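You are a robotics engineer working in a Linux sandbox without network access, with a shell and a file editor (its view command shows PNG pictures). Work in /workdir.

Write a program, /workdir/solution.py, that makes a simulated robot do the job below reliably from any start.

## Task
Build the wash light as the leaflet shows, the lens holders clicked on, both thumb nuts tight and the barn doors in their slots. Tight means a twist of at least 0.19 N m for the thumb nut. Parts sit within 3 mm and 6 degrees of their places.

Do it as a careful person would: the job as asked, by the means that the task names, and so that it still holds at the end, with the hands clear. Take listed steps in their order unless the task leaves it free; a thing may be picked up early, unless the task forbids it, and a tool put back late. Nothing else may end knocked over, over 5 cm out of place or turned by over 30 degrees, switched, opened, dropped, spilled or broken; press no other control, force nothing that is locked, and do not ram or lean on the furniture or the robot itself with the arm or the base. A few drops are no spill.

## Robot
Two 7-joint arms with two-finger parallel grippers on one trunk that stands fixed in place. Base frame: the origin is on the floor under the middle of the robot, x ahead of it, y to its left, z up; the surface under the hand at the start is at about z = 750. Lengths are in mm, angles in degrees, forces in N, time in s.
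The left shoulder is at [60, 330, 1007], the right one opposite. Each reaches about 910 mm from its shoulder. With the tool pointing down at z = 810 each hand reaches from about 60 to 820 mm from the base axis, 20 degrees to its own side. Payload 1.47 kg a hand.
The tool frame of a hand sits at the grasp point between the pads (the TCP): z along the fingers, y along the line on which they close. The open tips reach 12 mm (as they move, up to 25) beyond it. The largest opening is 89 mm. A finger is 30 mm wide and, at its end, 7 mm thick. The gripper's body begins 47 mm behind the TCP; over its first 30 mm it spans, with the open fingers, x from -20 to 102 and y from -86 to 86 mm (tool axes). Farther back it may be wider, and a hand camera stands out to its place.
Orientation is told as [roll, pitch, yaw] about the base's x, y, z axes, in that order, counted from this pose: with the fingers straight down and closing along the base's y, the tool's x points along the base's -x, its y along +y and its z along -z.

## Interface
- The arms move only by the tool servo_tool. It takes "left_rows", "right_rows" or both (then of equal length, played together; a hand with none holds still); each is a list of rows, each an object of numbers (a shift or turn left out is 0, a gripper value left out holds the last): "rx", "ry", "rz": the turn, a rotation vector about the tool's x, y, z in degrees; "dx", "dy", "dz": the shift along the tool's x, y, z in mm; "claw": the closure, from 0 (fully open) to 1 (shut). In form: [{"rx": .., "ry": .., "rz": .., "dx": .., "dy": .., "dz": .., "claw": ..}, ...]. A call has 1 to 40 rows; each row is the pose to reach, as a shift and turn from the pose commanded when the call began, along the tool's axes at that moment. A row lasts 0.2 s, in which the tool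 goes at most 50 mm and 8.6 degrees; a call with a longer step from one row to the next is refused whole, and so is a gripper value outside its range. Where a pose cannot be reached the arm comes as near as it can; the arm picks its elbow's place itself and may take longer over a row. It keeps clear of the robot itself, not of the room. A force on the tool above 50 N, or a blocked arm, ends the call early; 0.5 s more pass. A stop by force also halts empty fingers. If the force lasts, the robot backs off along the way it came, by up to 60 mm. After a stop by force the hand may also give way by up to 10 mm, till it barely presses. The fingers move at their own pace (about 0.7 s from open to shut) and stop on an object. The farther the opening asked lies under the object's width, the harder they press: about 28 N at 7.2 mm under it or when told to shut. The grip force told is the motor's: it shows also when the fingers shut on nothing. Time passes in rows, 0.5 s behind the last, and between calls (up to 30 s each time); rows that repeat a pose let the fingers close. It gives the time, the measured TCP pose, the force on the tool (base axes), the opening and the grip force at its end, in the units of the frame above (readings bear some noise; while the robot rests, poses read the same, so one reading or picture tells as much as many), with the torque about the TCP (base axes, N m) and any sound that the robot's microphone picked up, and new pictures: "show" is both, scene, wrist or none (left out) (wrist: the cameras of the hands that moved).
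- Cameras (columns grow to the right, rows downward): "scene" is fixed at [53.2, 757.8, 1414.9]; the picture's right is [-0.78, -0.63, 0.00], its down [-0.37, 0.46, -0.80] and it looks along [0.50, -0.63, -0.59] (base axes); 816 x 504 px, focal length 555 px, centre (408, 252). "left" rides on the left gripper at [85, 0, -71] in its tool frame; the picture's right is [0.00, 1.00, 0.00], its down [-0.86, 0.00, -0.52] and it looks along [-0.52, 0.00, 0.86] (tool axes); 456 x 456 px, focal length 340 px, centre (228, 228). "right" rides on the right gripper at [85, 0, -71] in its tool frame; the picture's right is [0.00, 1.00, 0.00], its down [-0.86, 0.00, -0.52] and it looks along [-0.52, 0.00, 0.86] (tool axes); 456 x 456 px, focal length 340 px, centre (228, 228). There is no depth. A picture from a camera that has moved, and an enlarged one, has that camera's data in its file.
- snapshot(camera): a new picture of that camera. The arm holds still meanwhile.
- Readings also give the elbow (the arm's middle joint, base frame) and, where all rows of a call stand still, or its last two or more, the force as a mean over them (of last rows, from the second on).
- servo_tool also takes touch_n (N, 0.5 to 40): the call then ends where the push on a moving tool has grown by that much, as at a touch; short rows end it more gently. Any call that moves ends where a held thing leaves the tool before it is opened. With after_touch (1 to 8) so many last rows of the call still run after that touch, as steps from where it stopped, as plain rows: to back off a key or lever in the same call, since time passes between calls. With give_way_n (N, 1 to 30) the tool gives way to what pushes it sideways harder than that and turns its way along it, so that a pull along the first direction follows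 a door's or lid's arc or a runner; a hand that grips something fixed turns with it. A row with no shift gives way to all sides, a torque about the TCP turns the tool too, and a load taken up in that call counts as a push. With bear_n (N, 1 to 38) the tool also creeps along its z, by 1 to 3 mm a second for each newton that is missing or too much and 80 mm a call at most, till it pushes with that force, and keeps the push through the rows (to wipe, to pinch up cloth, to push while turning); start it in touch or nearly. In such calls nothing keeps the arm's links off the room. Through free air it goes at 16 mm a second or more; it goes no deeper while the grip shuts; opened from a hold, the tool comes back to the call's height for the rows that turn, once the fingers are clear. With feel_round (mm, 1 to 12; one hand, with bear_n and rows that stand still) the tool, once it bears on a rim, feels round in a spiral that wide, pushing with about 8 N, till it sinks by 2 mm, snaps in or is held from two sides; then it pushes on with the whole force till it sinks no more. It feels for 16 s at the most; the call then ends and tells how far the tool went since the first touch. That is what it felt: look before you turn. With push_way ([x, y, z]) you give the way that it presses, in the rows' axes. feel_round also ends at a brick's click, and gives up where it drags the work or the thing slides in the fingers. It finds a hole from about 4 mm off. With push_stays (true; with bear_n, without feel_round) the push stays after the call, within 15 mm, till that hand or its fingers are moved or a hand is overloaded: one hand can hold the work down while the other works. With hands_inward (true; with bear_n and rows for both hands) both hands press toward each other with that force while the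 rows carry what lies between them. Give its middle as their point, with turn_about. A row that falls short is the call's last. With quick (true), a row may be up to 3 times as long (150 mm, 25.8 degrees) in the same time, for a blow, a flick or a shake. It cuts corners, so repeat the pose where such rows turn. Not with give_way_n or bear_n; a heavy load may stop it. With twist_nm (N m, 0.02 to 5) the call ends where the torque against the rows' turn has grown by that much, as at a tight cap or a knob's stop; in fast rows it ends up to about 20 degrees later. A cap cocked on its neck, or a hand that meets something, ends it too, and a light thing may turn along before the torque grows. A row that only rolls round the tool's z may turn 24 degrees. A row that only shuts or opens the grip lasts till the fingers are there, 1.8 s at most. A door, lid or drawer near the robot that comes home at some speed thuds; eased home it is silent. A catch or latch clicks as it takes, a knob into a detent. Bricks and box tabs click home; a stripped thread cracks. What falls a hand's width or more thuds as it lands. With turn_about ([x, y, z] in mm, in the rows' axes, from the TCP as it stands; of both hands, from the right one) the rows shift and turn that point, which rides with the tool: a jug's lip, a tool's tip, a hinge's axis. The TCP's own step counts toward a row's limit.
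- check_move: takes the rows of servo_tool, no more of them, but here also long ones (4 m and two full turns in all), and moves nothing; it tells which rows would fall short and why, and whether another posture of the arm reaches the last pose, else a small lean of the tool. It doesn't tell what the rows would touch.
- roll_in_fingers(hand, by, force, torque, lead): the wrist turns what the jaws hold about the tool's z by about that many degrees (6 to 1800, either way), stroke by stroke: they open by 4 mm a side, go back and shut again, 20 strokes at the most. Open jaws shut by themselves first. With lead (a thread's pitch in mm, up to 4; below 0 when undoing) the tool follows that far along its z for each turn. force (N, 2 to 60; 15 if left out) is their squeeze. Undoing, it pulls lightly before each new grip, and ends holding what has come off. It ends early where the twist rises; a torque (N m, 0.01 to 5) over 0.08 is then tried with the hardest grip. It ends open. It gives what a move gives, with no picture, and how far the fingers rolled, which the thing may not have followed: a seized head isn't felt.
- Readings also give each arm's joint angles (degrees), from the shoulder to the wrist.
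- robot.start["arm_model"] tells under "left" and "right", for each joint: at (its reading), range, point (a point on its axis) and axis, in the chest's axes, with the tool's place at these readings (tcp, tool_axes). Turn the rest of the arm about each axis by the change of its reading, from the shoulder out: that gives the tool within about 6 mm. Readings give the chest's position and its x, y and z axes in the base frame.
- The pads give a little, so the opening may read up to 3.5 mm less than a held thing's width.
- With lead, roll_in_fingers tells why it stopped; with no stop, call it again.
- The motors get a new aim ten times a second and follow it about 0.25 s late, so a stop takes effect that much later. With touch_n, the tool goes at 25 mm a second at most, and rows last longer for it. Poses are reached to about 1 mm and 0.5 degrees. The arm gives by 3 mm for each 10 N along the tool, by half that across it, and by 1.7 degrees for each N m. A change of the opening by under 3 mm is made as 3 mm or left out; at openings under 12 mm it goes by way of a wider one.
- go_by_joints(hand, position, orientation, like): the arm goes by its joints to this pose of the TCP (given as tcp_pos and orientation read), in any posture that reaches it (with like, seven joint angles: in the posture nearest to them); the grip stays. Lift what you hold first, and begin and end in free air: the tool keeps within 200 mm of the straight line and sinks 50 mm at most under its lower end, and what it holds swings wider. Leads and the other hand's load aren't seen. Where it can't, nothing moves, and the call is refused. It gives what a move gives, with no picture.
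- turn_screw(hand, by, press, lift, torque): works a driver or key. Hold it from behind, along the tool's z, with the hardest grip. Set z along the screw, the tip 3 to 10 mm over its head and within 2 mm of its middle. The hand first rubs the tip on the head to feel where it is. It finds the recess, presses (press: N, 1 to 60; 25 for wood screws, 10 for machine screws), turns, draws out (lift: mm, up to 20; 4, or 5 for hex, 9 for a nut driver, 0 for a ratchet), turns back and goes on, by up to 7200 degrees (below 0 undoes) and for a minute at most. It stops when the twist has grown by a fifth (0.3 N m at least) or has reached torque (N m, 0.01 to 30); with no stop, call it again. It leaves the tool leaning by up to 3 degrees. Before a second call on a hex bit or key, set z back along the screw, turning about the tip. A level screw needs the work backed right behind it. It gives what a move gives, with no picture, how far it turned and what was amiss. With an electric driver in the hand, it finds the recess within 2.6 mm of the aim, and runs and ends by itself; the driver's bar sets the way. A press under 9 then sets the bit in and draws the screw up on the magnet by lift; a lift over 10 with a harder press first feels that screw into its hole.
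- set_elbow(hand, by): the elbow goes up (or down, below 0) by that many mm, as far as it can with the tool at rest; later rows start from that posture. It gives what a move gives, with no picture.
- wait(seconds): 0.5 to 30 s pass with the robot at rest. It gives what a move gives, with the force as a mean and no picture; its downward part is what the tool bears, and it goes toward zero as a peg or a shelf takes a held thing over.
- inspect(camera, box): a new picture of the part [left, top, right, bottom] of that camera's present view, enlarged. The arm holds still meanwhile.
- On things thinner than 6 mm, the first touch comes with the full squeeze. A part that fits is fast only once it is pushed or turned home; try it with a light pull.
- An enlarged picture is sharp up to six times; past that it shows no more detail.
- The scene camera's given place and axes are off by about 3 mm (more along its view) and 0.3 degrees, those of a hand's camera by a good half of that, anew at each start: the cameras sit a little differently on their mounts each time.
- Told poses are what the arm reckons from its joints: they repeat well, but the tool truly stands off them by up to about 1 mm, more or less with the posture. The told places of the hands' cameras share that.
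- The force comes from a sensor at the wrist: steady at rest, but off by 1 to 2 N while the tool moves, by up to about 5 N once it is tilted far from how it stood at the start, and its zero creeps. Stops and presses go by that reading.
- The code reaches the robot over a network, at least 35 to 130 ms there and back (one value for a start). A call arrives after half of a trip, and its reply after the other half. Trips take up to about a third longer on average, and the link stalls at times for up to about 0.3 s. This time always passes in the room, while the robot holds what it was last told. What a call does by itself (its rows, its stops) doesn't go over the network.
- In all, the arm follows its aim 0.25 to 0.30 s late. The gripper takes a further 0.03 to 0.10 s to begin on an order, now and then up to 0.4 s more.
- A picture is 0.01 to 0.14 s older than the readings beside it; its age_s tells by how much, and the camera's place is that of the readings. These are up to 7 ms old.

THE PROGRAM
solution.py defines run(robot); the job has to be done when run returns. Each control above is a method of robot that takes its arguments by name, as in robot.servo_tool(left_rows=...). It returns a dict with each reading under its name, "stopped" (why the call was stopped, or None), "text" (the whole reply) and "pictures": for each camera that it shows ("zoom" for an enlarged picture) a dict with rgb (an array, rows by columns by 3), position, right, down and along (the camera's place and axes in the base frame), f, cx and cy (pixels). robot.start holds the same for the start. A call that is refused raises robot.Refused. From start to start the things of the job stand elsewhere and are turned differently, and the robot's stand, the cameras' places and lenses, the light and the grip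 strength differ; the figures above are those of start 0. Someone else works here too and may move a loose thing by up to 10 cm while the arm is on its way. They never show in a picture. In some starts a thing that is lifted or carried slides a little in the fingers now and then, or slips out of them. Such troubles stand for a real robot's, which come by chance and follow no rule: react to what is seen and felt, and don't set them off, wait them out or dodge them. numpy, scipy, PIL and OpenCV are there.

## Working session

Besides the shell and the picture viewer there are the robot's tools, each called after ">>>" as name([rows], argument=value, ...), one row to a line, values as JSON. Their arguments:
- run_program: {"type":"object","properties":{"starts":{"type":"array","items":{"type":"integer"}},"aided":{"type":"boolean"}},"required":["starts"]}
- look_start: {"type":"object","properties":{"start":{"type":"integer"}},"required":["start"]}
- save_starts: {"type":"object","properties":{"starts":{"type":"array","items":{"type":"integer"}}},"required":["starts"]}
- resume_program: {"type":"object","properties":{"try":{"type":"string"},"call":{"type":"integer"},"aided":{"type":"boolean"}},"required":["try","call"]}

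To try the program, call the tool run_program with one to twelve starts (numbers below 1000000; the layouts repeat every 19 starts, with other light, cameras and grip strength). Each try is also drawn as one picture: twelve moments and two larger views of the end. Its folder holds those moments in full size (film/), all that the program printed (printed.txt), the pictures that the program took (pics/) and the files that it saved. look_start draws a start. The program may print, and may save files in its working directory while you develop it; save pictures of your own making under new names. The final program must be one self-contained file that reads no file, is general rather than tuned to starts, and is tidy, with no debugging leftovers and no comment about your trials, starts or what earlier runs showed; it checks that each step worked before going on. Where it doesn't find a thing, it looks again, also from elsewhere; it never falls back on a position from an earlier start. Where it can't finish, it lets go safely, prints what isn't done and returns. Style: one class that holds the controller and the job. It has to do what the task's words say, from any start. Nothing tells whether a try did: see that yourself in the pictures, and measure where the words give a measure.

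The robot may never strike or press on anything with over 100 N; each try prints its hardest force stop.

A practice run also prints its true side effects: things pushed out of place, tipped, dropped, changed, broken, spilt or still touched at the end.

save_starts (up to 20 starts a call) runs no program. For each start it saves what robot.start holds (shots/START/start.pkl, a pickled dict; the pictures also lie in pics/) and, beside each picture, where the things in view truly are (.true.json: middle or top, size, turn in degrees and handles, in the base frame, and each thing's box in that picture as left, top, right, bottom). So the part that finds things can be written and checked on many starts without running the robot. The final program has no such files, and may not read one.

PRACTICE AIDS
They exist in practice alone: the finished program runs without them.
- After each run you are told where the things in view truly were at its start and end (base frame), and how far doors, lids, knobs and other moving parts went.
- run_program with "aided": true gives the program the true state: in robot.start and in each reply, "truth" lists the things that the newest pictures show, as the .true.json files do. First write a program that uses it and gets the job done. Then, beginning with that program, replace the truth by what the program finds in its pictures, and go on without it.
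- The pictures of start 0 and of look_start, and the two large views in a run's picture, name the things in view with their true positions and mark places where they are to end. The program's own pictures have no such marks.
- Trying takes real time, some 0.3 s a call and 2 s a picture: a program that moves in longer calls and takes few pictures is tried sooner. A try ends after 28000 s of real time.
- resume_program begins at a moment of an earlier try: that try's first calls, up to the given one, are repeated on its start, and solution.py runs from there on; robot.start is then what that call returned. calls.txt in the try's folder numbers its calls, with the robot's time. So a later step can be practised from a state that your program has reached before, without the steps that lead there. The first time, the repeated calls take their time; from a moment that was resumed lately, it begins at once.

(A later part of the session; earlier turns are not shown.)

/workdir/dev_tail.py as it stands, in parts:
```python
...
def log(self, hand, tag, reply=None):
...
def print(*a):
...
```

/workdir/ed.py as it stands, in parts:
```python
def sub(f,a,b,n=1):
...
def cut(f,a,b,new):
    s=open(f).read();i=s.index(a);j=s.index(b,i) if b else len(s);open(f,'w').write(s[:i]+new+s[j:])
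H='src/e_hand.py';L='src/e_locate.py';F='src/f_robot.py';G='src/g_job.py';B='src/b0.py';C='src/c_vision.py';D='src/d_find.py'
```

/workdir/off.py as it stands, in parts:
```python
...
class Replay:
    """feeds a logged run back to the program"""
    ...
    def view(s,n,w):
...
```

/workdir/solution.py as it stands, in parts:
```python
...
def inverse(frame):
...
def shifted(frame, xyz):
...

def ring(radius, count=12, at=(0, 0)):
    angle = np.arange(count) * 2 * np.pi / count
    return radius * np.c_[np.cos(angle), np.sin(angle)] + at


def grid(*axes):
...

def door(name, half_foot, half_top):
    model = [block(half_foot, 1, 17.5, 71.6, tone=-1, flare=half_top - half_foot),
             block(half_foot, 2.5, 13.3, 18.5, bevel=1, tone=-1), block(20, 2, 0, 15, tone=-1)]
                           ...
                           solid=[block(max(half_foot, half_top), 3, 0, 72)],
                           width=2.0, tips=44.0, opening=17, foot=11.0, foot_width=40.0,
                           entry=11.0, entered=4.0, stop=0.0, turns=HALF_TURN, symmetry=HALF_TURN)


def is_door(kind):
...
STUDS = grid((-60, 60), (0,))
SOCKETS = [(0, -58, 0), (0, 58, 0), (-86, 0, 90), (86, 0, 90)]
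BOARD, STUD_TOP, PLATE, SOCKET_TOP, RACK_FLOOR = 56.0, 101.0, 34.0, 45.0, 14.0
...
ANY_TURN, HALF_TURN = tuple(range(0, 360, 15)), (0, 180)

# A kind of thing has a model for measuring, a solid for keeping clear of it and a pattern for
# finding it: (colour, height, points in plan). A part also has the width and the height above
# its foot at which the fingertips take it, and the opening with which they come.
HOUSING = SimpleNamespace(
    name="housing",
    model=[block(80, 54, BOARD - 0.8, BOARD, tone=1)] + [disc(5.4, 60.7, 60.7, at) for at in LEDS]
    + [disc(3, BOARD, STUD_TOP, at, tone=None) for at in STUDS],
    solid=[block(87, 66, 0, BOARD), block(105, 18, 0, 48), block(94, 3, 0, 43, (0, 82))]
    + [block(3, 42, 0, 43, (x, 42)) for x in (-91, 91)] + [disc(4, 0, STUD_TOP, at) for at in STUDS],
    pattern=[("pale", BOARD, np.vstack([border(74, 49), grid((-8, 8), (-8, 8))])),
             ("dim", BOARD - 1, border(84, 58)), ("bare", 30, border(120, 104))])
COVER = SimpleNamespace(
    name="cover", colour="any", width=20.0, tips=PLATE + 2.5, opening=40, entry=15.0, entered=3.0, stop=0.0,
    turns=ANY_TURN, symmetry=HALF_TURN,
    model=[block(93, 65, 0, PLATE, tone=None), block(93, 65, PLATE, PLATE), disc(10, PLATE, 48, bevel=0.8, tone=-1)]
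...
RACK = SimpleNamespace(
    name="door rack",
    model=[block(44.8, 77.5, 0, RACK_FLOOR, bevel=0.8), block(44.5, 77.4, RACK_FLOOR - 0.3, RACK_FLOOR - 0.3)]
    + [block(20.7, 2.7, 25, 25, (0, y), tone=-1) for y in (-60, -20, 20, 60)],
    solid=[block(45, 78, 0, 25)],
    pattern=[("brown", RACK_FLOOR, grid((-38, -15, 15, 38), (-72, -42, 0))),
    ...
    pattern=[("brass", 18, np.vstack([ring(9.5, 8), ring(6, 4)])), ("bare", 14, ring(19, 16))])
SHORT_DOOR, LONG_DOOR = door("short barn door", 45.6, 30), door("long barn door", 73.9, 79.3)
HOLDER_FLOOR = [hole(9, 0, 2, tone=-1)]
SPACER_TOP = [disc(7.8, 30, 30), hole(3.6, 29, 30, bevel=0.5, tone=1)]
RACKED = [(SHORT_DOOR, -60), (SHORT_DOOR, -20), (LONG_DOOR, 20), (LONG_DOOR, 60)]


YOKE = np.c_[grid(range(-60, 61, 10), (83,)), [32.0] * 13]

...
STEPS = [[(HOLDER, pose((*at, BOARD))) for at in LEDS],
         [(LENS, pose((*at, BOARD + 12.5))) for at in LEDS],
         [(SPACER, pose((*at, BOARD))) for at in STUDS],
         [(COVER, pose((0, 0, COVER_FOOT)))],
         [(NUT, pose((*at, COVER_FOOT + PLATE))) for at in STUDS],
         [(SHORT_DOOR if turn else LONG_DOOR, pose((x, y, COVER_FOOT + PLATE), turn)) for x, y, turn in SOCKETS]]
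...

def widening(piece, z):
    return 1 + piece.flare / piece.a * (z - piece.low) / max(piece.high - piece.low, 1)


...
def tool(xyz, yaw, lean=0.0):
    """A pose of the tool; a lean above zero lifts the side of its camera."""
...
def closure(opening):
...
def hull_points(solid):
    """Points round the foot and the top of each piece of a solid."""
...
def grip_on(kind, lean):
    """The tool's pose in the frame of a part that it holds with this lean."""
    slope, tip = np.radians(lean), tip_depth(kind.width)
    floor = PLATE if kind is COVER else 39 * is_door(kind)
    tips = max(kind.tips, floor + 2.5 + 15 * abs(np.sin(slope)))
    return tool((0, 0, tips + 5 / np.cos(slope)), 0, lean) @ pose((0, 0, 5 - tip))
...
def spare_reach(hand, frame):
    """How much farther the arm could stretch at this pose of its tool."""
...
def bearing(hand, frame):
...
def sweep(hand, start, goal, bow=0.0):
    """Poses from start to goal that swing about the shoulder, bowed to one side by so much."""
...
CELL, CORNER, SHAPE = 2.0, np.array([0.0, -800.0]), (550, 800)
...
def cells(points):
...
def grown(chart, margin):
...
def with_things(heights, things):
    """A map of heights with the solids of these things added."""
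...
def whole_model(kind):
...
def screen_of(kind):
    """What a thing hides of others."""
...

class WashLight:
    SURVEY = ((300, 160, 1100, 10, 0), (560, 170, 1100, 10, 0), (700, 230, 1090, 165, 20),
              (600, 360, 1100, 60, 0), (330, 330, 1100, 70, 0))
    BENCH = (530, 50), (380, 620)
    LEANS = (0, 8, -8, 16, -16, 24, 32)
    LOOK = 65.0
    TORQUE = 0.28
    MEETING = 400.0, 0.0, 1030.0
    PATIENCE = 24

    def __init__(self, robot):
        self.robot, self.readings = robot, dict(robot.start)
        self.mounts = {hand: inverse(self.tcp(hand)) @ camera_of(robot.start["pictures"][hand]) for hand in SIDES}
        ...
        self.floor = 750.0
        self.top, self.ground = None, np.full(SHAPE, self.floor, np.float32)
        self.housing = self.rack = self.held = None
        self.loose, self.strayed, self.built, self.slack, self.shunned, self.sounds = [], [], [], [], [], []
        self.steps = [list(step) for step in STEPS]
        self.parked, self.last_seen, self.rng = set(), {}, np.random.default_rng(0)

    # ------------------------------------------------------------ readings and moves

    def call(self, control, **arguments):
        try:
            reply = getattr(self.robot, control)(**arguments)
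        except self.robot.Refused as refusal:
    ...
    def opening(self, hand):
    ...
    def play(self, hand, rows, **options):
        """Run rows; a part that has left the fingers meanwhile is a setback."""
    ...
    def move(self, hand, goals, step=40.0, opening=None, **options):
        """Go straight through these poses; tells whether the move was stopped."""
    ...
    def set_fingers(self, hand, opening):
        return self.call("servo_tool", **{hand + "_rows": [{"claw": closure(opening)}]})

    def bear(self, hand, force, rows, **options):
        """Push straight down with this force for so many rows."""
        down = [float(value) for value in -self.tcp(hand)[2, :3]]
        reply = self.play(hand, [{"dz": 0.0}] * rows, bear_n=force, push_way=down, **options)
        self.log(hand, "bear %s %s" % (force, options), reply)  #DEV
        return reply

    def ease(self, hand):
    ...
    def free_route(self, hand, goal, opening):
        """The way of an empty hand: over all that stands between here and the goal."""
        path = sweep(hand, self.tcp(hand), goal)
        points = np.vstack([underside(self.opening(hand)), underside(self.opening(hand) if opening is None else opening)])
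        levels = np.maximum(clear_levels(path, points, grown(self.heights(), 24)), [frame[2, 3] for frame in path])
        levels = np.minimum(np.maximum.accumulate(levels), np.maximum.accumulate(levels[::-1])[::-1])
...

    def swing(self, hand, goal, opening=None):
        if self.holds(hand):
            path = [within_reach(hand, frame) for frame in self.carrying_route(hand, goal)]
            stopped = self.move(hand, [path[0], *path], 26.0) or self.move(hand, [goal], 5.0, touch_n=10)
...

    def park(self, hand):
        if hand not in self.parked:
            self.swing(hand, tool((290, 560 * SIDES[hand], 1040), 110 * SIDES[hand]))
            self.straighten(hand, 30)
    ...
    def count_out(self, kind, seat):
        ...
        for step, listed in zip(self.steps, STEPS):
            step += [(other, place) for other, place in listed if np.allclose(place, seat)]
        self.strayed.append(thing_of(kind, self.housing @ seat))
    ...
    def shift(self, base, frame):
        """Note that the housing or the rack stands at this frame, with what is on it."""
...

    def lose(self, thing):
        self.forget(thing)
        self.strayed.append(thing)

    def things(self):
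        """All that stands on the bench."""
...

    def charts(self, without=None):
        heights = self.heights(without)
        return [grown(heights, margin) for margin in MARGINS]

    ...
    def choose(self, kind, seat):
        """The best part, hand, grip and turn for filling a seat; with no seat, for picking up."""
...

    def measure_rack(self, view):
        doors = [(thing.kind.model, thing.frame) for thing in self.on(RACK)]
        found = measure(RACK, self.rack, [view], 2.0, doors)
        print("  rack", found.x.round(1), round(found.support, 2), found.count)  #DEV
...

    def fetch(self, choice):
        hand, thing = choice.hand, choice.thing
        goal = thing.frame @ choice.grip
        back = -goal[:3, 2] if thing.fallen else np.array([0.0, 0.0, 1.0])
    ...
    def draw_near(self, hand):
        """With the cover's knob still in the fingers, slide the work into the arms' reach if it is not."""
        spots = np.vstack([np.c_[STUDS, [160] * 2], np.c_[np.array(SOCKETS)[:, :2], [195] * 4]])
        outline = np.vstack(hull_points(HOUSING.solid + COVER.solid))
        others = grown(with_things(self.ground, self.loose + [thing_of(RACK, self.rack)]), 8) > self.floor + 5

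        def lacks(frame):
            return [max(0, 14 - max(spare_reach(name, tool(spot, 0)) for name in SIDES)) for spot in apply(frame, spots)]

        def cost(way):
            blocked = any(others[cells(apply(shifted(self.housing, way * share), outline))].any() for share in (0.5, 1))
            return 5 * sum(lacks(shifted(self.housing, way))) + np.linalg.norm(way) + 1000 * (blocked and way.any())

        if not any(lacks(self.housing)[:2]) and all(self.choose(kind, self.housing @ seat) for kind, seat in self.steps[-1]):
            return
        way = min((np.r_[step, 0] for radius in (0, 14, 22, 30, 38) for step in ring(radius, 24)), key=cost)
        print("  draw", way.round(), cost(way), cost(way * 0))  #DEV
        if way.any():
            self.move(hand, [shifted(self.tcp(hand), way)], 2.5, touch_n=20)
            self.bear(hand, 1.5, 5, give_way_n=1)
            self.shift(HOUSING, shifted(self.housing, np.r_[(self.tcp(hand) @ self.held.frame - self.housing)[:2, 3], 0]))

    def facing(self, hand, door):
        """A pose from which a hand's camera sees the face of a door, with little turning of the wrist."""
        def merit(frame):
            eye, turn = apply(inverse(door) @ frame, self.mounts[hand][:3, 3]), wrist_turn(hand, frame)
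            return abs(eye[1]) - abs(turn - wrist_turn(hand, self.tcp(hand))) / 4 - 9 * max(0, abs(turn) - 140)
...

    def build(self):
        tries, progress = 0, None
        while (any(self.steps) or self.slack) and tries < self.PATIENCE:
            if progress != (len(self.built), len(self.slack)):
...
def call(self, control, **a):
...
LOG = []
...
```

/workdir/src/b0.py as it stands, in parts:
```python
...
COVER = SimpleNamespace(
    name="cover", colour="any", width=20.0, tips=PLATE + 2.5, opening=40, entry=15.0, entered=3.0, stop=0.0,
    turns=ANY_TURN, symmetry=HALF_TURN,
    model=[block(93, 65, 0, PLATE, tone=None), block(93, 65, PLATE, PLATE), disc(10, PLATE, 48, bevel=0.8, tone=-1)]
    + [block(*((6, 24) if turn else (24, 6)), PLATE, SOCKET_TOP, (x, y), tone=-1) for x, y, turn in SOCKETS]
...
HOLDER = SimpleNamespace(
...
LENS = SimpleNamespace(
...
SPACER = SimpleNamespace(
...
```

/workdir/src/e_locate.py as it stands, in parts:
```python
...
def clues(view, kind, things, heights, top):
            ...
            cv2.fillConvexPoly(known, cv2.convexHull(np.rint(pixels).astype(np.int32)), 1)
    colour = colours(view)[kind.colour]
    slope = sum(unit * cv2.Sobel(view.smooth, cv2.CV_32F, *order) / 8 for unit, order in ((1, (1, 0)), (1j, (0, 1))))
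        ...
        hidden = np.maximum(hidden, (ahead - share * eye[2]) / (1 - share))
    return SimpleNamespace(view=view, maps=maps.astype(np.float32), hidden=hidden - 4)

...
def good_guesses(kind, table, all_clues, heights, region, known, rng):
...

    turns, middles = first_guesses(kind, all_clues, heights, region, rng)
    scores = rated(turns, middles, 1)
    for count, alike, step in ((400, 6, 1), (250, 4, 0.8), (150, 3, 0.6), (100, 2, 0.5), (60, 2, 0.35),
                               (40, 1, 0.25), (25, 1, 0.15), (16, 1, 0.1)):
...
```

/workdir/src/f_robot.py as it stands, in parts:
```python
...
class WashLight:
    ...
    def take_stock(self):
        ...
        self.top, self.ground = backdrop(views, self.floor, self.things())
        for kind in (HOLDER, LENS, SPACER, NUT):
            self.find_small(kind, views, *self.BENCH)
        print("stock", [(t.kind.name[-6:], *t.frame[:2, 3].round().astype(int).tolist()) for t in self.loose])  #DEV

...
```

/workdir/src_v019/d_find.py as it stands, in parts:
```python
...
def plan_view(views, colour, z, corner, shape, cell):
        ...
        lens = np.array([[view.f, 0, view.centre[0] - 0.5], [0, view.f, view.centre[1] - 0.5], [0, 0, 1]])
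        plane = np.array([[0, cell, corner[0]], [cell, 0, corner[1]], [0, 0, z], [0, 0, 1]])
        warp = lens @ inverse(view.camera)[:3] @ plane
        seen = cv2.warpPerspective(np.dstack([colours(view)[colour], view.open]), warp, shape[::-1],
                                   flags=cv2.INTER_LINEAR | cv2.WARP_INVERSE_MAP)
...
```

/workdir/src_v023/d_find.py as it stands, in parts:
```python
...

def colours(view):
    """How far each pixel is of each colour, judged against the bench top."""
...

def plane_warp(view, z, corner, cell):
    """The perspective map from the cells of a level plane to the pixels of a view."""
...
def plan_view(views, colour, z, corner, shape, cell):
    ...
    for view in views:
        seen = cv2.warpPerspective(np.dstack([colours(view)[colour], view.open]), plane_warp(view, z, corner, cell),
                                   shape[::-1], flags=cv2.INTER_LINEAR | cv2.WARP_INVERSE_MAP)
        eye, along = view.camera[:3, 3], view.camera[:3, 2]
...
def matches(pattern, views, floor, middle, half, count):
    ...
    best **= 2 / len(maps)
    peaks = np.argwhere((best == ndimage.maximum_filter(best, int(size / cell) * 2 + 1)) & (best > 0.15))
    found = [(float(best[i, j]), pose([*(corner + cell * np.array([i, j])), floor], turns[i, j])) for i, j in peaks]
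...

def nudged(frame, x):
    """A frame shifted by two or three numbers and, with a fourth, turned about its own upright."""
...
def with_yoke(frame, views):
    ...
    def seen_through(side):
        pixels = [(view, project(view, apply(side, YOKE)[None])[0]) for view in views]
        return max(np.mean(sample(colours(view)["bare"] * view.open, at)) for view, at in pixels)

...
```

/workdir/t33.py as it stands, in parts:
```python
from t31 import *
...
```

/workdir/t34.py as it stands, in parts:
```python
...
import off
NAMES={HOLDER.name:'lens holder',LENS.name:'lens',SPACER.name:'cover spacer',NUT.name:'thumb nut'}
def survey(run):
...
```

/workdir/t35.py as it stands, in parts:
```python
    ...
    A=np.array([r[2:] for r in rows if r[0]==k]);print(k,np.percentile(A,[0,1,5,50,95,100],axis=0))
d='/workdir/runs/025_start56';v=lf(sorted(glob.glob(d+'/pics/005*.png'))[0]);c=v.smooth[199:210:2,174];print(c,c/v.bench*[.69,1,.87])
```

```bash
cd /workdir; cp -r src src_v025; cat ed.py; cat > /tmp/e.py <<'E'
import sys;sys.path.insert(0,'/workdir')
from ed import *
LOC='e_locate.py'
cut(D,'def colours(view):','def plane_warp','''def coloured(view, colour):
    """How far each pixel is of a colour, judged against the bench top."""
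    if view.colours is None:
        red, green, blue = np.moveaxis(view.smooth / view.bench * [0.69, 1.0, 0.87], 2, 0).astype(np.float32) + 0.02
        dark = ramp(np.maximum(red, green), 0.5, 0.33)
        bare = ramp(green / red, 1.17, 1.3) * ramp(blue / green, 1.25, 1.1) * ramp(green, 0.2, 0.35)
        brown = ramp(green / red, 0.8, 0.7)
        grey = ramp(green / red, 1.27, 1.15) * ramp(blue / red, 0.7, 0.85) * ramp(red, 0.35, 0.55)
        pale, bluish, glare = grey * ramp(red, 0.7, 1.0), ramp(blue / green, 1.3, 1.6), ramp(red, 1.1, 1.5)
        maps = dict(dark=dark, bare=bare, brown=brown, grey=grey, pale=pale, dim=(1 - pale) * (1 - bare),
                    black=np.maximum(dark, grey * ramp(red, 1.2, 0.95)) * (1 - bluish), any=1 - bare, blue=bluish,
                    brass=ramp(blue / green - 0.2 * glare, 0.72, 0.58) * ramp(green / red, 0.58, 0.68))
        view.colours = {name: np.rint(255 * share).astype(np.uint8) for name, share in maps.items()}
    return view.colours[colour] / np.float32(255)


''')
sub(D,'''np.dstack([colours(view)[colour], view.open]), plane_warp(view, z, corner, cell),
                                   shape''','''np.dstack([coloured(view, colour), view.open]), plane_warp(view, z, corner, cell),
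                                   shape''')
sub(D,'colours(view)["bare"]','coloured(view, "bare")')
sub(LOC,'colours(view)[kind.colour]','coloured(view, kind.colour)')
cut(D,'    peaks = np.argwhere','def nudged','''    best[best < ndimage.maximum_filter(best, 7)] = 0
    found = []
    while len(found) < count and best.max() > 0.15:
        i, j = map(int, np.unravel_index(best.argmax(), best.shape))
        found.append((float(best[i, j]), pose([*(corner + cell * np.array([i, j])), floor], turns[i, j])))
        cv2.circle(best, (j, i), int(size / cell), 0, -1)
    return found


''')
sub(LOC,'hidden=hidden - 4)','hidden=(hidden - 4).astype(np.float32))')
E
python3 /tmp/e.py; grep -n "colours(" src/*.py *.py | head; grep -n "^def " src/e_hand.py src/e_locate.py
```

```text
def sub(f,a,b,n=1):
    s=open(f).read();assert s.count(a)>=1,(f,a);assert n==0 or s.count(a)==n,(f,a,s.count(a));open(f,'w').write(s.replace(a,b))
def cut(f,a,b,new):
    s=open(f).read();i=s.index(a);j=s.index(b,i) if b else len(s);open(f,'w').write(s[:i]+new+s[j:])
H='src/e_hand.py';L='src/e_locate.py';F='src/f_robot.py';G='src/g_job.py';B='src/b0.py';C='src/c_vision.py';D='src/d_find.py'
src/e_locate.py:50:    colour = colours(view)[kind.colour]
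solution.py:411:def colours(view):
solution.py:438:        seen = cv2.warpPerspective(np.dstack([colours(view)[colour], view.open]), plane_warp(view, z, corner, cell),
solution.py:493:        return max(np.mean(sample(colours(view)["bare"] * view.open, at)) for view, at in pixels)
solution.py:765:    colour = colours(view)[kind.colour]
src/e_hand.py:10:def other_than(hand):
src/e_hand.py:14:def tool(xyz, yaw, lean=0.0):
src/e_hand.py:19:def closure(opening):
src/e_hand.py:23:def tip_depth(opening):
src/e_hand.py:28:def fingers(opening):
src/e_hand.py:36:def finger_mask(view, tcp, opening):
src/e_hand.py:50:def underside(opening):
src/e_hand.py:60:def hull_points(solid):
src/e_hand.py:66:def grip_on(kind, lean):
src/e_hand.py:74:def hold_of(grip, width, by, merit):
src/e_hand.py:78:def holds_on(kind):
src/e_hand.py:92:def pinches_on(kind):
src/e_hand.py:109:def between(start, goal, share):
src/e_hand.py:117:def difference(start, goal):
src/e_hand.py:123:def spare_reach(hand, frame):
src/e_hand.py:131:def bearing(hand, frame):
src/e_hand.py:136:def wrist_turn(hand, frame):
src/e_hand.py:141:def within_reach(hand, frame, spare=10.0):
src/e_hand.py:151:def sweep(hand, start, goal, bow=0.0):
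src/e_hand.py:173:def cells(points):
src/e_hand.py:178:def around(spot, radius):
src/e_hand.py:182:def grown(chart, margin):
src/e_hand.py:187:def clear_levels(path, points, heights):
src/e_hand.py:194:def thing_of(kind, frame, base=None, fallen=False):
src/e_hand.py:199:def with_things(heights, things):
src/e_hand.py:210:def backdrop(views, floor, things):
src/e_locate.py:5:def middle_of(kind):
src/e_locate.py:9:def size_of(kind):
src/e_locate.py:13:def whole_model(kind):
src/e_locate.py:17:def screen_of(kind):
src/e_locate.py:22:def turned(frame, kind, x):
src/e_locate.py:28:def outline_table(kind, count=400, samples=48):
src/e_locate.py:41:def clues(view, kind, things, heights, top):
src/e_locate.py:65:def likeness(table, turns, middles, all_clues, blur):
src/e_locate.py:85:def resting_levels(kind, turns, middles, heights):
src/e_locate.py:92:def first_guesses(kind, all_clues, heights, region, rng, count=24000):
src/e_locate.py:113:def best_and_varied(scores, turns, middles, size, count, alike):
src/e_locate.py:125:def good_guesses(kind, table, all_clues, heights, region, known, rng):
src/e_locate.py:150:def locate(kind, views, things, heights, top, region, rng, least=0.6):Traceback (most recent call last):
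  File "/tmp/e.py", line 25, in <module>
    sub(LOC,'colours(view)[kind.colour]','coloured(view, kind.colour)')
    ~~~^^^^^^^^^^^^^^^^^^^^^^^^^^^^^^^^^^^^^^^^^^^^^^^^^^^^^^^^^^^^^^^^
  File "/workdir/ed.py", line 2, in sub
    s=open(f).read();assert s.count(a)>=1,(f,a);assert n==0 or s.count(a)==n,(f,a,s.count(a));open(f,'w').write(s.replace(a,b))
      ~~~~^^^
FileNotFoundError: [Errno 2] No such file or directory: 'e_locate.py'
```

```bash
cd /workdir; cat > /tmp/e.py <<'E'
import sys;sys.path.insert(0,'/workdir')
from ed import *
sub(L,'colours(view)[kind.colour]','coloured(view, kind.colour)')
cut(D,'    peaks = np.argwhere','def nudged','''    best[best < ndimage.maximum_filter(best, 7)] = 0
    found = []
    while len(found) < count and best.max() > 0.15:
        i, j = map(int, np.unravel_index(best.argmax(), best.shape))
        found.append((float(best[i, j]), pose([*(corner + cell * np.array([i, j])), floor], turns[i, j])))
        cv2.circle(best, (j, i), int(size / cell), 0, -1)
    return found


''')
sub(L,'hidden=hidden - 4)','hidden=(hidden - 4).astype(np.float32))')
sub(L,'region, rng, count=24000):','region, rng, count=4800):')
sub(L,'''    turns, middles = first_guesses(kind, all_clues, heights, region, rng)
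    scores = rated(turns, middles, 1)
''','''    batches = [first_guesses(kind, all_clues, heights, region, rng) for _ in range(5)]
    turns, middles, scores = map(np.concatenate, zip(*[(*batch, rated(*batch, 1)) for batch in batches]))
''')
sub(F,'''        for kind in (HOLDER, LENS, SPACER, NUT):
            self.find_small(kind, views, *self.BENCH)
''','''        for kind in (HOLDER, LENS, NUT, SPACER):
            self.find_small(kind, views, *self.BENCH)
        self.strayed = [thing_of(kind, self.housing) for kind in (COVER, HOLDER, LENS, NUT, SPACER)
                        for _ in range(self.unseen(kind))]
''')
E
python3 /tmp/e.py; python3 t31.py; sed -i "s/LENS.name:'lens'/LENS.name:'frosted lens'/" t34.py; python3 t33.py; timeout 400 python3 t34.py
```

```text
93
135
  locate 0.94 [417.  97. 762.] 4
6.185258626937866 278
025_start56 0.98 [434. 114.] [431.7 113.7] 0.97 84 750.0
025_start56 0.97 [368. 112.] [371.8 110.5] 0.92 46 770.0
025_start56 0.29 [ 484. -256.] [ 491.6 -261.4] 0.48 41 775.0
025_start48 1.0 [288.  74.] [289.8  73.9] 0.99 75 770.0
025_start48 0.99 [ 382. -266.] [ 382.9 -266.8] 0.94 80 750.0
025_start48 0.26 [ 516. -234.] [ 520.3 -232.3] 0.44 39 775.0
025_start48 0.2 [ 502. -300.] [ 510.  -300.2] 0.49 43 775.0
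023_start22 | holder 4/4 (0.77, 0.91) bad (0.37, 0.41) | lens 4/4 (0.74, 0.93) bad (0.46, 0.44) | spacer 2/2 (0.82, 1.0) bad (0.47, 0.47) | mb nut 0/0 None bad (1.0, 0.95)
023_start24 | holder 4/4 (0.82, 0.99) bad (0.49, 0.46) | lens 4/4 (0.99, 0.86) bad (0.43, 0.4) | spacer 2/2 (0.82, 1.0) bad (0.49, 0.65) | mb nut 0/0 None bad (0.99, 1.0)
023_start27 | holder 4/4 (0.63, 0.66) bad (0.36, 0.28) | lens 4/4 (0.99, 0.92) bad (0.4, 0.33) | spacer 2/2 (0.83, 1.0) bad (0.56, 0.43) | mb nut 1/1 (1.0, 0.96) bad (1.0, 0.93)
023_start30 | holder 4/4 (0.73, 0.87) bad (0.31, 0.28) | lens 4/4 (0.99, 0.76) bad (0.52, 0.42) | spacer 2/2 (0.83, 1.0) bad (0.5, 0.58) | mb nut 0/0 None bad (0.99, 0.96)
024_start38 | holder 4/4 (0.81, 1.0) bad None | lens 4/4 (1.0, 0.8) bad (0.47, 0.53) | spacer 2/2 (0.85, 0.96) bad (0.57, 0.38) | mb nut 2/2 (0.67, 0.91) bad None
024_start41 | holder 4/4 (0.69, 0.76) bad (0.32, 0.47) | lens 4/4 (0.73, 0.93) bad (0.44, 0.4) | spacer 2/2 (0.8, 1.0) bad (0.49, 0.44) | mb nut 0/0 None bad (1.0, 0.95)
024_start43 | holder 4/4 (0.74, 1.0) bad (0.47, 0.47) | lens 4/4 (1.0, 0.93) bad (0.41, 0.28) | spacer 2/2 (0.87, 1.0) bad (0.57, 0.48) | mb nut 0/0 None bad (1.0, 0.97)
024_start44 | holder 4/4 (0.75, 0.98) bad (0.33, 0.24) | lens 4/4 (1.0, 0.86) bad (0.35, 0.81) | spacer 2/2 (0.86, 1.0) bad (0.51, 0.46) | mb nut 1/1 (0.99, 0.96) bad (0.83, 0.99)
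024_start45 | holder 4/4 (0.69, 0.69) bad (0.35, 0.28) | lens 4/4 (1.0, 0.85) bad (0.44, 0.5) | spacer 2/2 (0.82, 0.98) bad (0.51, 0.84) | mb nut 0/0 None bad (0.97, 0.94)
024_start46 | holder 4/4 (0.59, 0.69) bad (0.36, 0.24) | lens 4/4 (1.0, 0.81) bad (0.51, 0.4) | spacer 2/2 (0.82, 1.0) bad (0.5, 0.47) | mb nut 0/0 None bad (1.0, 0.98)
024_start47 | holder 4/4 (0.74, 0.9) bad (0.42, 0.29) | lens 4/4 (0.98, 0.84) bad (0.53, 0.35) | spacer 2/2 (0.89, 0.95) bad (0.53, 0.41) | mb nut 0/0 None bad (0.99, 0.99)
024_start49 | holder 4/4 (0.68, 0.84) bad None | lens 4/4 (0.99, 0.88) bad (0.46, 0.33) | spacer 2/2 (0.82, 1.0) bad (0.5, 0.54) | mb nut 1/1 (0.99, 0.98) bad (0.99, 0.95)
025_start39 | holder 4/4 (0.85, 0.98) bad (0.74, 0.33) | lens 4/4 (1.0, 0.66) bad (0.41, 0.51) | spacer 2/2 (0.89, 1.0) bad (0.58, 0.35) | mb nut 0/0 None bad (0.99, 0.98)
025_start40 | holder 4/4 (0.78, 0.94) bad (0.48, 0.47) | lens 4/4 (1.0, 0.83) bad (0.43, 0.37) | spacer 2/2 (0.88, 1.0) bad (0.5, 0.52) | mb nut 0/0 None bad (0.97, 0.93)
025_start42 | holder 4/4 (0.81, 0.98) bad (0.62, 0.26) | lens 4/4 (1.0, 0.64) bad (0.48, 0.32) | spacer 2/2 (0.86, 0.95) bad (0.55, 0.42) | mb nut 0/0 None bad (1.0, 0.98)
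025_start48 | holder 4/4 (0.71, 0.75) bad (0.41, 0.24) | lens 4/4 (0.99, 0.8) bad (0.41, 0.31) | spacer 2/2 (0.83, 0.99) bad (0.5, 0.54) | mb nut 0/0 None bad (1.0, 1.0)
025_start50 | holder 4/4 (0.75, 0.98) bad (0.4, 0.32) | lens 4/4 (0.99, 0.87) bad (0.42, 0.31) | spacer 2/2 (0.81, 1.0) bad (0.53, 0.41) | mb nut 2/2 (0.98, 0.93) bad (0.25, 0.43)
025_start51 | holder 4/4 (0.76, 1.0) bad (0.71, 0.26) | lens 4/4 (1.0, 0.91) bad (0.52, 0.67) | spacer 2/2 (0.79, 1.0) bad (0.52, 0.54) | mb nut 0/0 None bad (1.0, 0.93)
025_start52 | holder 4/4 (0.79, 0.63) bad (0.31, 0.37) | lens 4/4 (1.0, 0.87) bad (0.37, 0.34) | spacer 2/2 (0.9, 1.0) bad (0.56, 0.47) | mb nut 0/0 None bad (0.98, 0.98)
025_start53 | holder 4/4 (0.72, 1.0) bad (0.41, 0.5) | lens 4/4 (0.99, 0.9) bad (0.5, 0.37) | spacer 2/2 (0.85, 1.0) bad (0.51, 0.43) | mb nut 0/0 None bad (0.99, 0.98)
025_start54 | holder 4/4 (0.76, 1.0) bad (0.29, 0.4) | lens 4/4 (0.99, 0.91) bad (0.46, 0.32) | spacer 2/2 (0.85, 1.0) bad (0.51, 0.56) | mb nut 1/1 (1.0, 0.99) bad (0.97, 0.94)
025_start55 | holder 4/4 (0.77, 0.93) bad (0.39, 0.33) | lens 4/4 (0.99, 1.0) bad (0.39, 0.33) | spacer 2/2 (0.85, 1.0) bad (0.51, 0.59) | mb nut 2/2 (0.98, 0.95) bad None
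025_start68 | holder 4/4 (0.68, 0.89) bad (0.31, 0.31) | lens 4/4 (0.99, 0.87) bad (0.51, 0.32) | spacer 2/2 (0.81, 1.0) bad (0.55, 0.44) | mb nut 2/2 (0.99, 0.96) bad None
016_start34 | holder 4/4 (0.73, 1.0) bad (0.41, 0.43) | lens 4/4 (0.99, 0.88) bad (0.49, 0.33) | spacer 2/2 (0.84, 1.0) bad (0.48, 0.72) | mb nut 0/0 None bad (0.99, 0.97)
016_start35 | holder 4/4 (0.73, 1.0) bad (0.3, 0.4) | lens 4/4 (0.99, 0.87) bad (0.49, 0.26) | spacer 2/2 (0.85, 1.0) bad (0.51, 0.56) | mb nut 0/0 None bad (1.0, 0.99)
016_start36 | holder 4/4 (0.79, 0.98) bad (0.35, 0.36) | lens 4/4 (1.0, 0.98) bad (0.41, 0.33) | spacer 2/2 (0.85, 1.0) bad (0.52, 0.53) | mb nut 0/0 None bad (1.0, 0.99)
016_start37 | holder 3/4 (0.72, 0.73) bad (0.36, 1.0) | lens 4/4 (1.0, 0.79) bad (0.44, 0.35) | spacer 2/2 (0.88, 1.0) bad (0.51, 0.47) | mb nut 0/0 None bad (0.98, 0.97)
016_start39 | holder 4/4 (0.83, 1.0) bad (0.7, 0.27) | lens 4/4 (1.0, 0.84) bad (0.42, 0.49) | spacer 2/2 (0.9, 1.0) bad (0.58, 0.38) | mb nut 0/0 None bad (0.99, 0.98)
016_start40 | holder 4/4 (0.71, 1.0) bad (0.43, 0.45) | lens 4/4 (1.0, 0.85) bad (0.43, 0.33) | spacer 2/2 (0.87, 0.96) bad (0.47, 0.6) | mb nut 0/0 None bad (0.98, 0.95)
016_start49 | holder 4/4 (0.69, 0.86) bad None | lens 4/4 (1.0, 0.89) bad (0.48, 0.29) | spacer 2/2 (0.82, 1.0) bad (0.56, 0.47) | mb nut 1/1 (0.99, 0.95) bad (0.99, 0.94)
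016_start52 | holder 4/4 (0.75, 0.8) bad (0.3, 0.42) | lens 4/4 (1.0, 0.84) bad (0.39, 0.31) | spacer 2/2 (0.87, 0.94) bad (0.52, 0.54) | mb nut 0/0 None bad (0.98, 1.0)
```

```bash
cd /workdir; cat runs/025_start50/printed.txt; grep -n "spacer" runs/025_start50/full.txt; python3 t29.py 025 2>&1 | tail -15; cat > t36.py <<'E'
from off import *
import sys
r=Replay(sys.argv[1]);last=None
for l in r.log:
    T=[t for t in l[3]['truth'] if sys.argv[2] in t['name']]
    s=[(np.round(t['centre']).astype(int).tolist(),round(t['tilt'])) for t in T]
    if s and s!=last:print(l[0],s);last=s
E
python3 t36.py 025_start50 spacer | head -40
```

```text
Trying again: it is not where it was.
  search spacer [736.   4. 765.]
  noted spacer [803. -32. 758.] tilt 89
take up spacer ('left', 'side', 4.9, 16, 32, 'slant', 29)
  search spacer [440. 220. 764.]
  noted spacer [448. 220. 758.] tilt 89
take up spacer ('left', 'foot', 18.2, 16, 32, 'slant', 1)
The wash light is built.
3:stock [('n door', 431, -189), ('n door', 469, -203), ('n door', 506, -217), ('n door', 543, -231), ('cover', 629, 392), ('holder', 705, 230), ('holder', 445, 253), ('holder', 682, 76), ('holder', 451, 364), ('lens', 683, -255), ('lens', 369, -24), ('lens', 679, -56), ('lens', 443, 119), ('spacer', 467, -85), ('spacer', 736, 4), ('mb nut', 760, -97), ('mb nut', 665, -114)]
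88:8 spacer left [736.   4.] 16
92:  search spacer [736.   4. 765.]
94:  noted spacer [803. -32. 758.] tilt 89
95:take up spacer ('left', 'side', 4.9, 16, 32, 'slant', 29)
100:  search spacer [440. 220. 764.]
102:  noted spacer [448. 220. 758.] tilt 89
103:take up spacer ('left', 'foot', 18.2, 16, 32, 'slant', 1)
109:8 spacer right [440. 221.] 0
119:9 spacer right [467. -85.] 8
025_start39 {(0, 1): [(0, 0.0)], (1, 0): [(0, 0.0)], (0, -1): [(0, 0.0)], (-1, 0): [(0, 0.0)]}
025_start40 {(0, 1): [(0, 0.0)], (-1, 0): [(0, 0.0)], (0, -1): [(0, 0.0)], (1, 0): [(0, 1.0)]}
025_start42 {(0, 1): [(0, 0.6)], (1, 0): [(0, -0.1)], (0, -1): [(0, 0.6)], (-1, 0): [(0, -0.6)]}
025_start48 {(0, -1): [(3, 1.0)], (0, 1): [(0, 0.0)], (-1, 0): [(0, 1.0)], (1, 0): [(0, 0.0)]}
025_start50 {(-1, 0): [(0, -0.9)], (0, 1): [(0, 0.0)], (0, -1): [(0, 0.0)], (1, 0): [(0, 0.0)]}
025_start51 {(0, -1): [(0, 0.0)], (0, 1): [(0, 0.0)], (-1, 0): [(0, 0.0)], (1, 0): [(0, 0.0)]}
025_start52 {(1, 0): [(0, 0.6)], (0, -1): [(0, -0.7)], (0, 1): [(0, 0.3)], (-1, 0): [(0, 0.7)]}
025_start53 {(0, 1): [(0, 0.8)], (1, 0): [(0, -0.3)], (-1, 0): [(0, 0.7)], (0, -1): [(0, 0.2)]}
025_start54 {(0, -1): [(0, 0.1), (0, -0.9), (0, 0.1)], (-1, 0): [(0, 0.1)], (0, 1): [(0, 0.1)], (1, 0): [(0, 1.1)]}
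025_start55 {(0, 1): [(0, 0.3)], (0, -1): [(0, 0.3)], (1, 0): [(3, -1.5)], (-1, 0): [(0, 0.5)]}
Traceback (most recent call last):
  File "/workdir/t29.py", line 4, in <module>
    run=d[5:];L=pickle.load(open(d+'/log.pkl','rb'))
                            ~~~~^^^^^^^^^^^^^^^^^^^
FileNotFoundError: [Errno 2] No such file or directory: 'runs/025_start56/log.pkl'
0 [([464, -86, 765], 0), ([734, 3, 765], 0)]
175 [([464, -86, 765], 0), ([801, -34, 758], 90)]
203 [([464, -86, 765], 0), ([447, 220, 758], 90)]
244 [([464, -86, 765], 0), ([439, 223, 765], 0)]
251 [([464, -86, 765], 0), ([547, 107, 880], 0)]
257 [([464, -86, 765], 0), ([547, 106, 821], 0)]
267 [([545, -13, 880], 0), ([547, 106, 821], 0)]
273 [([546, -14, 821], 0), ([547, 106, 821], 0)]
335 [([545, -14, 821], 0), ([547, 106, 821], 0)]
```

```bash
cd /workdir; cat > t37.py <<'E'
from off import *
import sys
r=Replay(sys.argv[1]);P=np.array(eval(sys.argv[2]),float);rd=dict(r.log[0][3]);out=[]
def tcp(h):
    ro,pi,ya=rd[h+'_orientation'];return pose(rd[h+'_tcp_pos'],ya,pi,ro)@DOWN
for n,c,a,rep in r.log[1:int(sys.argv[3])]:
    for h in SIDES:
        if c=='servo_tool' and h+'_rows' in a:
            t0=tcp(h);best=1e9
            for row in a[h+'_rows']:
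                m=np.eye(4);m[:3,:3]=Rotation.from_rotvec([row.get(k,0) for k in('rx','ry','rz')],degrees=True).as_matrix();m[:3,3]=[row.get(k,0) for k in('dx','dy','dz')]
                pts=apply(t0@m,underside(round(rd[h+'_grip_width'])));best=min(best,np.linalg.norm(pts-P,axis=1).min())
            out.append((round(best,1),n,h))
    rd.update(rep)
print(sorted(out)[:8])
E
python3 t37.py 025_start50 "(734,3,780)" 176; sed -n 80,94p runs/025_start50/full.txt
```

```text
[(np.float64(32.3), 160, 'right'), (np.float64(32.4), 161, 'right'), (np.float64(33.1), 159, 'right'), (np.float64(41.4), 162, 'right'), (np.float64(42.3), 98, 'left'), (np.float64(42.3), 99, 'left'), (np.float64(42.8), 100, 'left'), (np.float64(46.4), 175, 'left')]
  spot [0.3 0.2] 0.93 92
  [161] grip [676.0, -56.4, 782.8] F [-0.1, 0.1, -0.1] w 35.6 j [23 53  1 69 -1 58 84] 
  held [ 0.14 -0.02 -0.26 -0.57  0.    0.  ] 0.94 94
  work [ 0.22  0.14 -0.05 -0.08] 0.91 311 [0.03 0.06 0.1  0.05]
  [167] down 0.2 off [-0.3  0.3] [517.6, 76.4, 851.2] F [0.6, 0.5, 2.6] w 35.6 j [ 42  34   0  89   0  57 132] 
  end 0.2
  placed [ 0.13 -0.52  0.72 -0.    0.  ] 0.8 68 [0.29 0.1  0.52 0.3  0.01]
mark 8 call 170 t 370.3
8 spacer left [736.   4.] 16
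  spot [0. 0.] 0.0 0
Trying again: it is not where it was.
mark 8 call 176 t 389.8
  search spacer [736.   4. 765.]
  locate 1.13 [803. -32. 758.] 91
  noted spacer [803. -32. 758.] tilt 89
```

```bash
cd /workdir; python3 build.py final; awk 'length>120{print FILENAME":"FNR": "$0}' src/*.py | grep -v "#DEV"; python3 - <<'E'
import ast,re,collections
s=open('/workdir/solution.py').read();t=ast.parse(s)
names=collections.Counter(re.findall(r'[A-Za-z_]\w*',s))
for n in ast.walk(t):
    if isinstance(n,(ast.FunctionDef,ast.ClassDef)):
        if names[n.name]<2:print('unused',n.name)
        if isinstance(n,ast.FunctionDef):
            st={m.id for m in ast.walk(n) if isinstance(m,ast.Name) and isinstance(m.ctx,ast.Store)}|{a.arg for a in n.args.args}
            ld={m.id for m in ast.walk(n) if isinstance(m,ast.Name) and isinstance(m.ctx,ast.Load)}
            if st-ld-{'_','self'}:print('unused var',n.name,st-ld)
            if not ast.get_docstring(n) and n.end_lineno-n.lineno>5:print('nodoc',n.name,n.end_lineno-n.lineno)
for n in t.body:
    if isinstance(n,ast.Assign):
        for m in ast.walk(n.targets[0]):
            if isinstance(m,ast.Name) and names[m.id]<2:print('unused const',m.id)
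E
grep -n "self.bear(" src/*.py | grep -v "^\S*\s*self.bear"
```

```text
1904 lines
src/d_find.py:35:     return lens @ inverse(view.camera)[:3] @ np.array([[0, cell, corner[0]], [cell, 0, corner[1]], [0, 0, z], [0, 0, 1]])
src/f_robot.py:114:         points = np.vstack([underside(self.opening(hand)), underside(self.opening(hand) if opening is None else opening)])
src/f_robot.py:241:         plates = [apply(place, grid(np.linspace(-0.8, 0.8, 6) * door.length, (0,), (0,)))[:, :2] for door, place in doors]
src/g_job.py:38:         others = [(screen_of(other.kind), other.frame) for other in self.things() if thing.fallen and other is not thing]
src/g_job.py:290:             return [max(0, 14 - max(spare_reach(name, tool(spot, 0)) for name in SIDES)) for spot in apply(frame, spots)]
src/g_job.py:296:         if not any(lacks(self.housing)[:2]) and all(self.choose(kind, self.housing @ seat) for kind, seat in self.steps[-1]):
src/g_job.py:303:             self.shift(HOUSING, shifted(self.housing, np.r_[(self.tcp(hand) @ self.held.frame - self.housing)[:2, 3], 0]))
nodoc door 6
unused __init__
nodoc __init__ 9
nodoc call 7
nodoc swing 15
unused var count_out {'step'}
nodoc measure_rack 6
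nodoc fetch 28
nodoc build 10
```

```bash
cd /workdir; cat > /tmp/e.py <<'E'
import sys;sys.path.insert(0,'/workdir')
from ed import *
sub(D,'''    return lens @ inverse(view.camera)[:3] @ np.array([[0, cell, corner[0]], [cell, 0, corner[1]], [0, 0, z], [0, 0, 1]])
''','''    plane = np.array([[0, cell, corner[0]], [cell, 0, corner[1]], [0, 0, z], [0, 0, 1]])
    return lens @ inverse(view.camera)[:3] @ plane
''')
sub(F,'''        path = sweep(hand, self.tcp(hand), goal)
        points = np.vstack([underside(self.opening(hand)), underside(self.opening(hand) if opening is None else opening)])
''','''        path = sweep(hand, self.tcp(hand), goal)
        points = np.vstack([underside(width) for width in (self.opening(hand), opening) if width is not None])
''')
sub(F,'''        plates = [apply(place, grid(np.linspace(-0.8, 0.8, 6) * door.length, (0,), (0,)))[:, :2] for door, place in doors]
''','''        plates = [apply(place, grid(np.linspace(-0.8, 0.8, 6) * door.length, (0,), (0,)))[:, :2]
                  for door, place in doors]
''')
sub(G,'''        others = [(screen_of(other.kind), other.frame) for other in self.things() if thing.fallen and other is not thing]
''','''        others = [(screen_of(other.kind), other.frame) for other in self.things()
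                  if thing.fallen and other is not thing]
''')
cut(G,'        spots = np.vstack([np.c_[STUDS, [160]','    def facing','''        spots = np.vstack([np.c_[STUDS, [160] * 2], np.c_[np.array(SOCKETS)[:, :2], [195] * 4]])
        hull = np.vstack(hull_points(HOUSING.solid + COVER.solid))
        others = grown(with_things(self.ground, self.loose + [thing_of(RACK, self.rack)]), 8) > self.floor + 5

        def lacks(frame):
            return [max(0, 14 - max(spare_reach(name, tool(spot, 0)) for name in SIDES))
                    for spot in apply(frame, spots)]

        def cost(way):
            blocked = any(others[cells(apply(shifted(self.housing, way * share), hull))].any() for share in (0.5, 1))
            return 5 * sum(lacks(shifted(self.housing, way))) + np.linalg.norm(way) + 1000 * (blocked and way.any())

        studs_in_reach = not any(lacks(self.housing)[:len(STUDS)])
        if studs_in_reach and all(self.choose(kind, self.housing @ seat) for kind, seat in self.steps[-1]):
            return
        way = min((np.r_[step, 0] for radius in (0, 14, 22, 30, 38) for step in ring(radius, 24)), key=cost)
        print("  draw", way.round(), cost(way), cost(way * 0))  #DEV
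        if way.any():
            self.move(hand, [shifted(self.tcp(hand), way)], 2.5, touch_n=20)
            self.bear(hand, 1.5, 5, give_way_n=1)
            drawn = (self.tcp(hand) @ self.held.frame - self.housing)[:2, 3]
            self.shift(HOUSING, shifted(self.housing, np.r_[drawn, 0]))

''')
sub(F,'''            step += [(other, place) for other, place in listed if np.allclose(place, seat)]''','''            step.extend((other, place) for other, place in listed if np.allclose(place, seat))''')
sub(F,'''        reply = self.play(hand, [{"dz": 0.0}] * rows, bear_n=force, push_way=down, **options)
        self.log(hand, "bear %s %s" % (force, options), reply)  #DEV
        return reply
''','''        self.play(hand, [{"dz": 0.0}] * rows, bear_n=force, push_way=down, **options)
        self.log(hand, "bear %s %s" % (force, options), LOG[-1][3])  #DEV
''')
sub(F,'''        return self.call("servo_tool", **{hand + "_rows": [{"claw": closure(opening)}]})''','''        self.call("servo_tool", **{hand + "_rows": [{"claw": closure(opening)}]})''')
sub(F,'''    def call(self, control, **arguments):
''','''    def call(self, control, **arguments):
        """Use a control of the robot, and keep its readings and what it heard."""
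''')
sub(F,'''    def swing(self, hand, goal, opening=None):
''','''    def swing(self, hand, goal, opening=None):
        """Move one hand along its route to a pose, and see that it arrives."""
''')
sub(F,'''    def park(self, hand):
''','''    def park(self, hand):
        """Bring a hand out of the other's way."""
''')
sub(G,'''    def measure_rack(self, view):
''','''    def measure_rack(self, view):
        """Fit the rack, and with it the doors that stand in it."""
''')
sub(G,'''    def fetch(self, choice):
''','''    def fetch(self, choice):
        """Take up a part as chosen, measuring it on the way down and again before the fingers shut."""
''')
sub(G,'''    def build(self):
''','''    def build(self):
        """Work till all is built, or till a step has been tried too often."""
''')
sub(F,'''class WashLight:
    SURVEY = ((300, 160, 1100, 10, 0), (560, 170, 1100, 10, 0), (700, 230, 1090, 165, 20),
              (600, 360, 1100, 60, 0), (330, 330, 1100, 70, 0))
    BENCH = (530, 50), (380, 620)
    LEANS = (0, 8, -8, 16, -16, 24, 32)
    LOOK = 65.0
    TORQUE = 0.28
    MEETING = 400.0, 0.0, 1030.0
    PATIENCE = 24
''','''class WashLight:
    """The controller of both arms, what it knows of the bench, and the job."""

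    SURVEY = ((300, 160, 1100, 10, 0), (560, 170, 1100, 10, 0), (700, 230, 1090, 165, 20),
              (600, 360, 1100, 60, 0), (330, 330, 1100, 70, 0))  # the left hand's lookouts: x, y, z, yaw, lean
    BENCH = (530, 50), (380, 620)  # middle and half size of the region that is searched
    LEANS = (0, 8, -8, 16, -16, 24, 32)  # of the tool when it takes a part from above
    LOOK = 65.0  # how far over its grip a hand stops to measure a part
    TORQUE = 0.28  # N m, for the thumb nuts
    MEETING = 400.0, 0.0, 1030.0  # where one hand passes a part to the other
    PATIENCE = 24  # actions without progress before giving up
''')
sub(F,'''        self.top, self.ground = None, np.full(SHAPE, self.floor, np.float32)
        self.housing = self.rack = self.held = None
        self.loose, self.strayed, self.built, self.slack, self.shunned, self.sounds = [], [], [], [], [], []
        self.steps = [list(step) for step in STEPS]
        self.parked, self.last_seen, self.rng = set(), {}, np.random.default_rng(0)
''','''        self.top = None  # map of the bench's free top
        self.ground = np.full(SHAPE, self.floor, np.float32)  # map of the heights of all that is no part of the job
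        self.housing = self.rack = self.held = None
        self.loose = []  # parts that wait to be built in
        self.strayed = []  # things that have to be looked for, each where it was last
        self.steps = [list(step) for step in STEPS]  # what is left of the leaflet
        self.built = []  # kinds and seats of the parts that are in
        self.slack = []  # seats of the thumb nuts that are not tight yet
        self.shunned = []  # hands and poses that did not work
        self.parked, self.last_seen, self.sounds, self.rng = set(), {}, [], np.random.default_rng(0)
''')
# kinds
sub(B,'''def door(name, half_foot, half_top):
''','''def barn_door(name, half_foot, half_top):
    """A kind of part: a thin plate on a bar, with a tab under it."""
''')
sub(B,'door("short barn door", 45.6, 30), door("long barn door", 73.9, 79.3)','barn_door("short barn door", 45.6, 30), barn_door("long barn door", 73.9, 79.3)')
sub(B,'width=2.0, tips=44.0, opening=17,','width=2.0, tips=44.0, brim=39.0, opening=17,')
sub(B,'''name="cover", colour="any", width=20.0, tips=PLATE + 2.5, opening=40, entry=15.0, entered=3.0, stop=0.0,
    turns=ANY_TURN''','''name="cover", colour="any", width=20.0, tips=PLATE + 2.5, brim=PLATE, opening=40,
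    entry=15.0, entered=3.0, stop=0.0, turns=ANY_TURN''')
for t in ('6.5','8.8','10.0','8.0'):sub(B,'tips=%s, '%t,'tips=%s, brim=0.0, '%t)
sub(H,'''    floor = PLATE if kind is COVER else 39 * is_door(kind)
    tips = max(kind.tips, floor + 2.5''','''    tips = max(kind.tips, kind.brim + 2.5''')
cut(B,'# A kind of thing has','HOUSING = ','''# A kind of thing has
#   model                 the solids whose outline is fitted to the pictures,
#   solid                 coarser solids to keep clear of,
#   pattern               (colour, height, points in plan) by which it is found when it stands upright.
# A part also has
#   colour                by which it is found when it lies any way up,
#   width, opening        its width where the fingers take it, and the opening with which they come,
#   tips, brim            the height of the fingertips on it, and the height that leaning fingers stay over,
#   foot, foot_width      the size of the foot by which it is taken up when it has fallen,
#   entry, entered, stop  the heights over its seat at which it meets its hole or stud, is in, and is let go,
#   turns, symmetry       the turns at which it can be taken, and those that leave it looking the same.
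''')
sub(B,'''(LONG_DOOR, 60)]


YOKE''','''(LONG_DOOR, 60)]
YOKE''')
sub(B,'''def ring(radius, count=12, at=(0, 0)):
    angle = np.arange(count) * 2 * np.pi / count
    return radius * np.c_[np.cos(angle), np.sin(angle)] + at
''','''def ring(radius, count=12):
    angle = np.arange(count) * 2 * np.pi / count
    return radius * np.c_[np.cos(angle), np.sin(angle)]
''')
sub(C,'''def widening(piece, z):
''','''def widening(piece, z):
    """By what factor a flared block is longer at this height than at its foot."""
''')
sub(H,'''def closure(opening):
''','''def closure(opening):
    """The gripper's value for an opening."""
''')
sub(H,'''def bearing(hand, frame):
''','''def bearing(hand, frame):
    """The direction from a shoulder to a pose."""
''')
sub(H,'''def cells(points):
''','''def cells(points):
    """The map's indices of points."""
''')
sub(L,'''def whole_model(kind):
''','''def whole_model(kind):
    """A part's model with the edges that show only when it has fallen."""
''')
sub(F,'''    def charts(self, without=None):
''','''    def charts(self, without=None):
        """Maps of the heights, grown by wider and wider margins."""
''')
sub(F,'''    def lose(self, thing):
''','''    def lose(self, thing):
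        """Note that a part has to be looked for again."""
''')
E
python3 /tmp/e.py; grep -n "ring([^)]*,[^)]*,[^)]*)" src/*.py | grep -v "ring([0-9.]*, [0-9]*)" ; python3 build.py final; awk 'length>120{print FILENAME":"FNR": "$0}' solution.py; grep -n "print\|DEV\|log(" solution.py; python3 -c "
import solution as s
print(s.grip_on(s.LONG_DOOR,32), s.grip_on(s.COVER,16))"; SRC=src_v025 python3 -c "
from off import *
print(grip_on(LONG_DOOR,32), grip_on(COVER,16))"
```

```text
1935 lines
1903:                print(f"Trying again: {setback}.")
1927:        print("Not done: " + ", ".join(undone) if undone else "The wash light is built.")
[[-0.8480481   0.         -0.52991926 10.44739615]
 [ 0.          1.          0.          0.        ]
 [ 0.52991926  0.         -0.8480481  72.06400978]
 [ 0.          0.          0.          1.        ]] [[-0.9612617   0.         -0.27563736  5.59293232]
 [ 0.          1.          0.          0.        ]
 [ 0.27563736  0.         -0.9612617  65.34093048]
 [ 0.          0.          0.          1.        ]]
[[-0.85  0.   -0.53 10.45]
 [ 0.    1.    0.    0.  ]
 [ 0.53  0.   -0.85 72.06]
 [ 0.    0.    0.    1.  ]] [[-0.96  0.   -0.28  5.59]
 [ 0.    1.    0.    0.  ]
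 [ 0.28  0.   -0.96 65.34]
 [ 0.    0.    0.    1.  ]]
```

```bash
cd /workdir; cat >> dev_tail.py <<'E'
import resource
_finish = WashLight.finish
def finish(self):
    _finish(self)
    builtins.print("peak MB", resource.getrusage(resource.RUSAGE_SELF).ru_maxrss // 1024, "limit", resource.getrlimit(resource.RLIMIT_AS))
WashLight.finish = finish
E
python3 build.py dev runs/025_start56/state_11.pkl
```

```text
2051 lines
```

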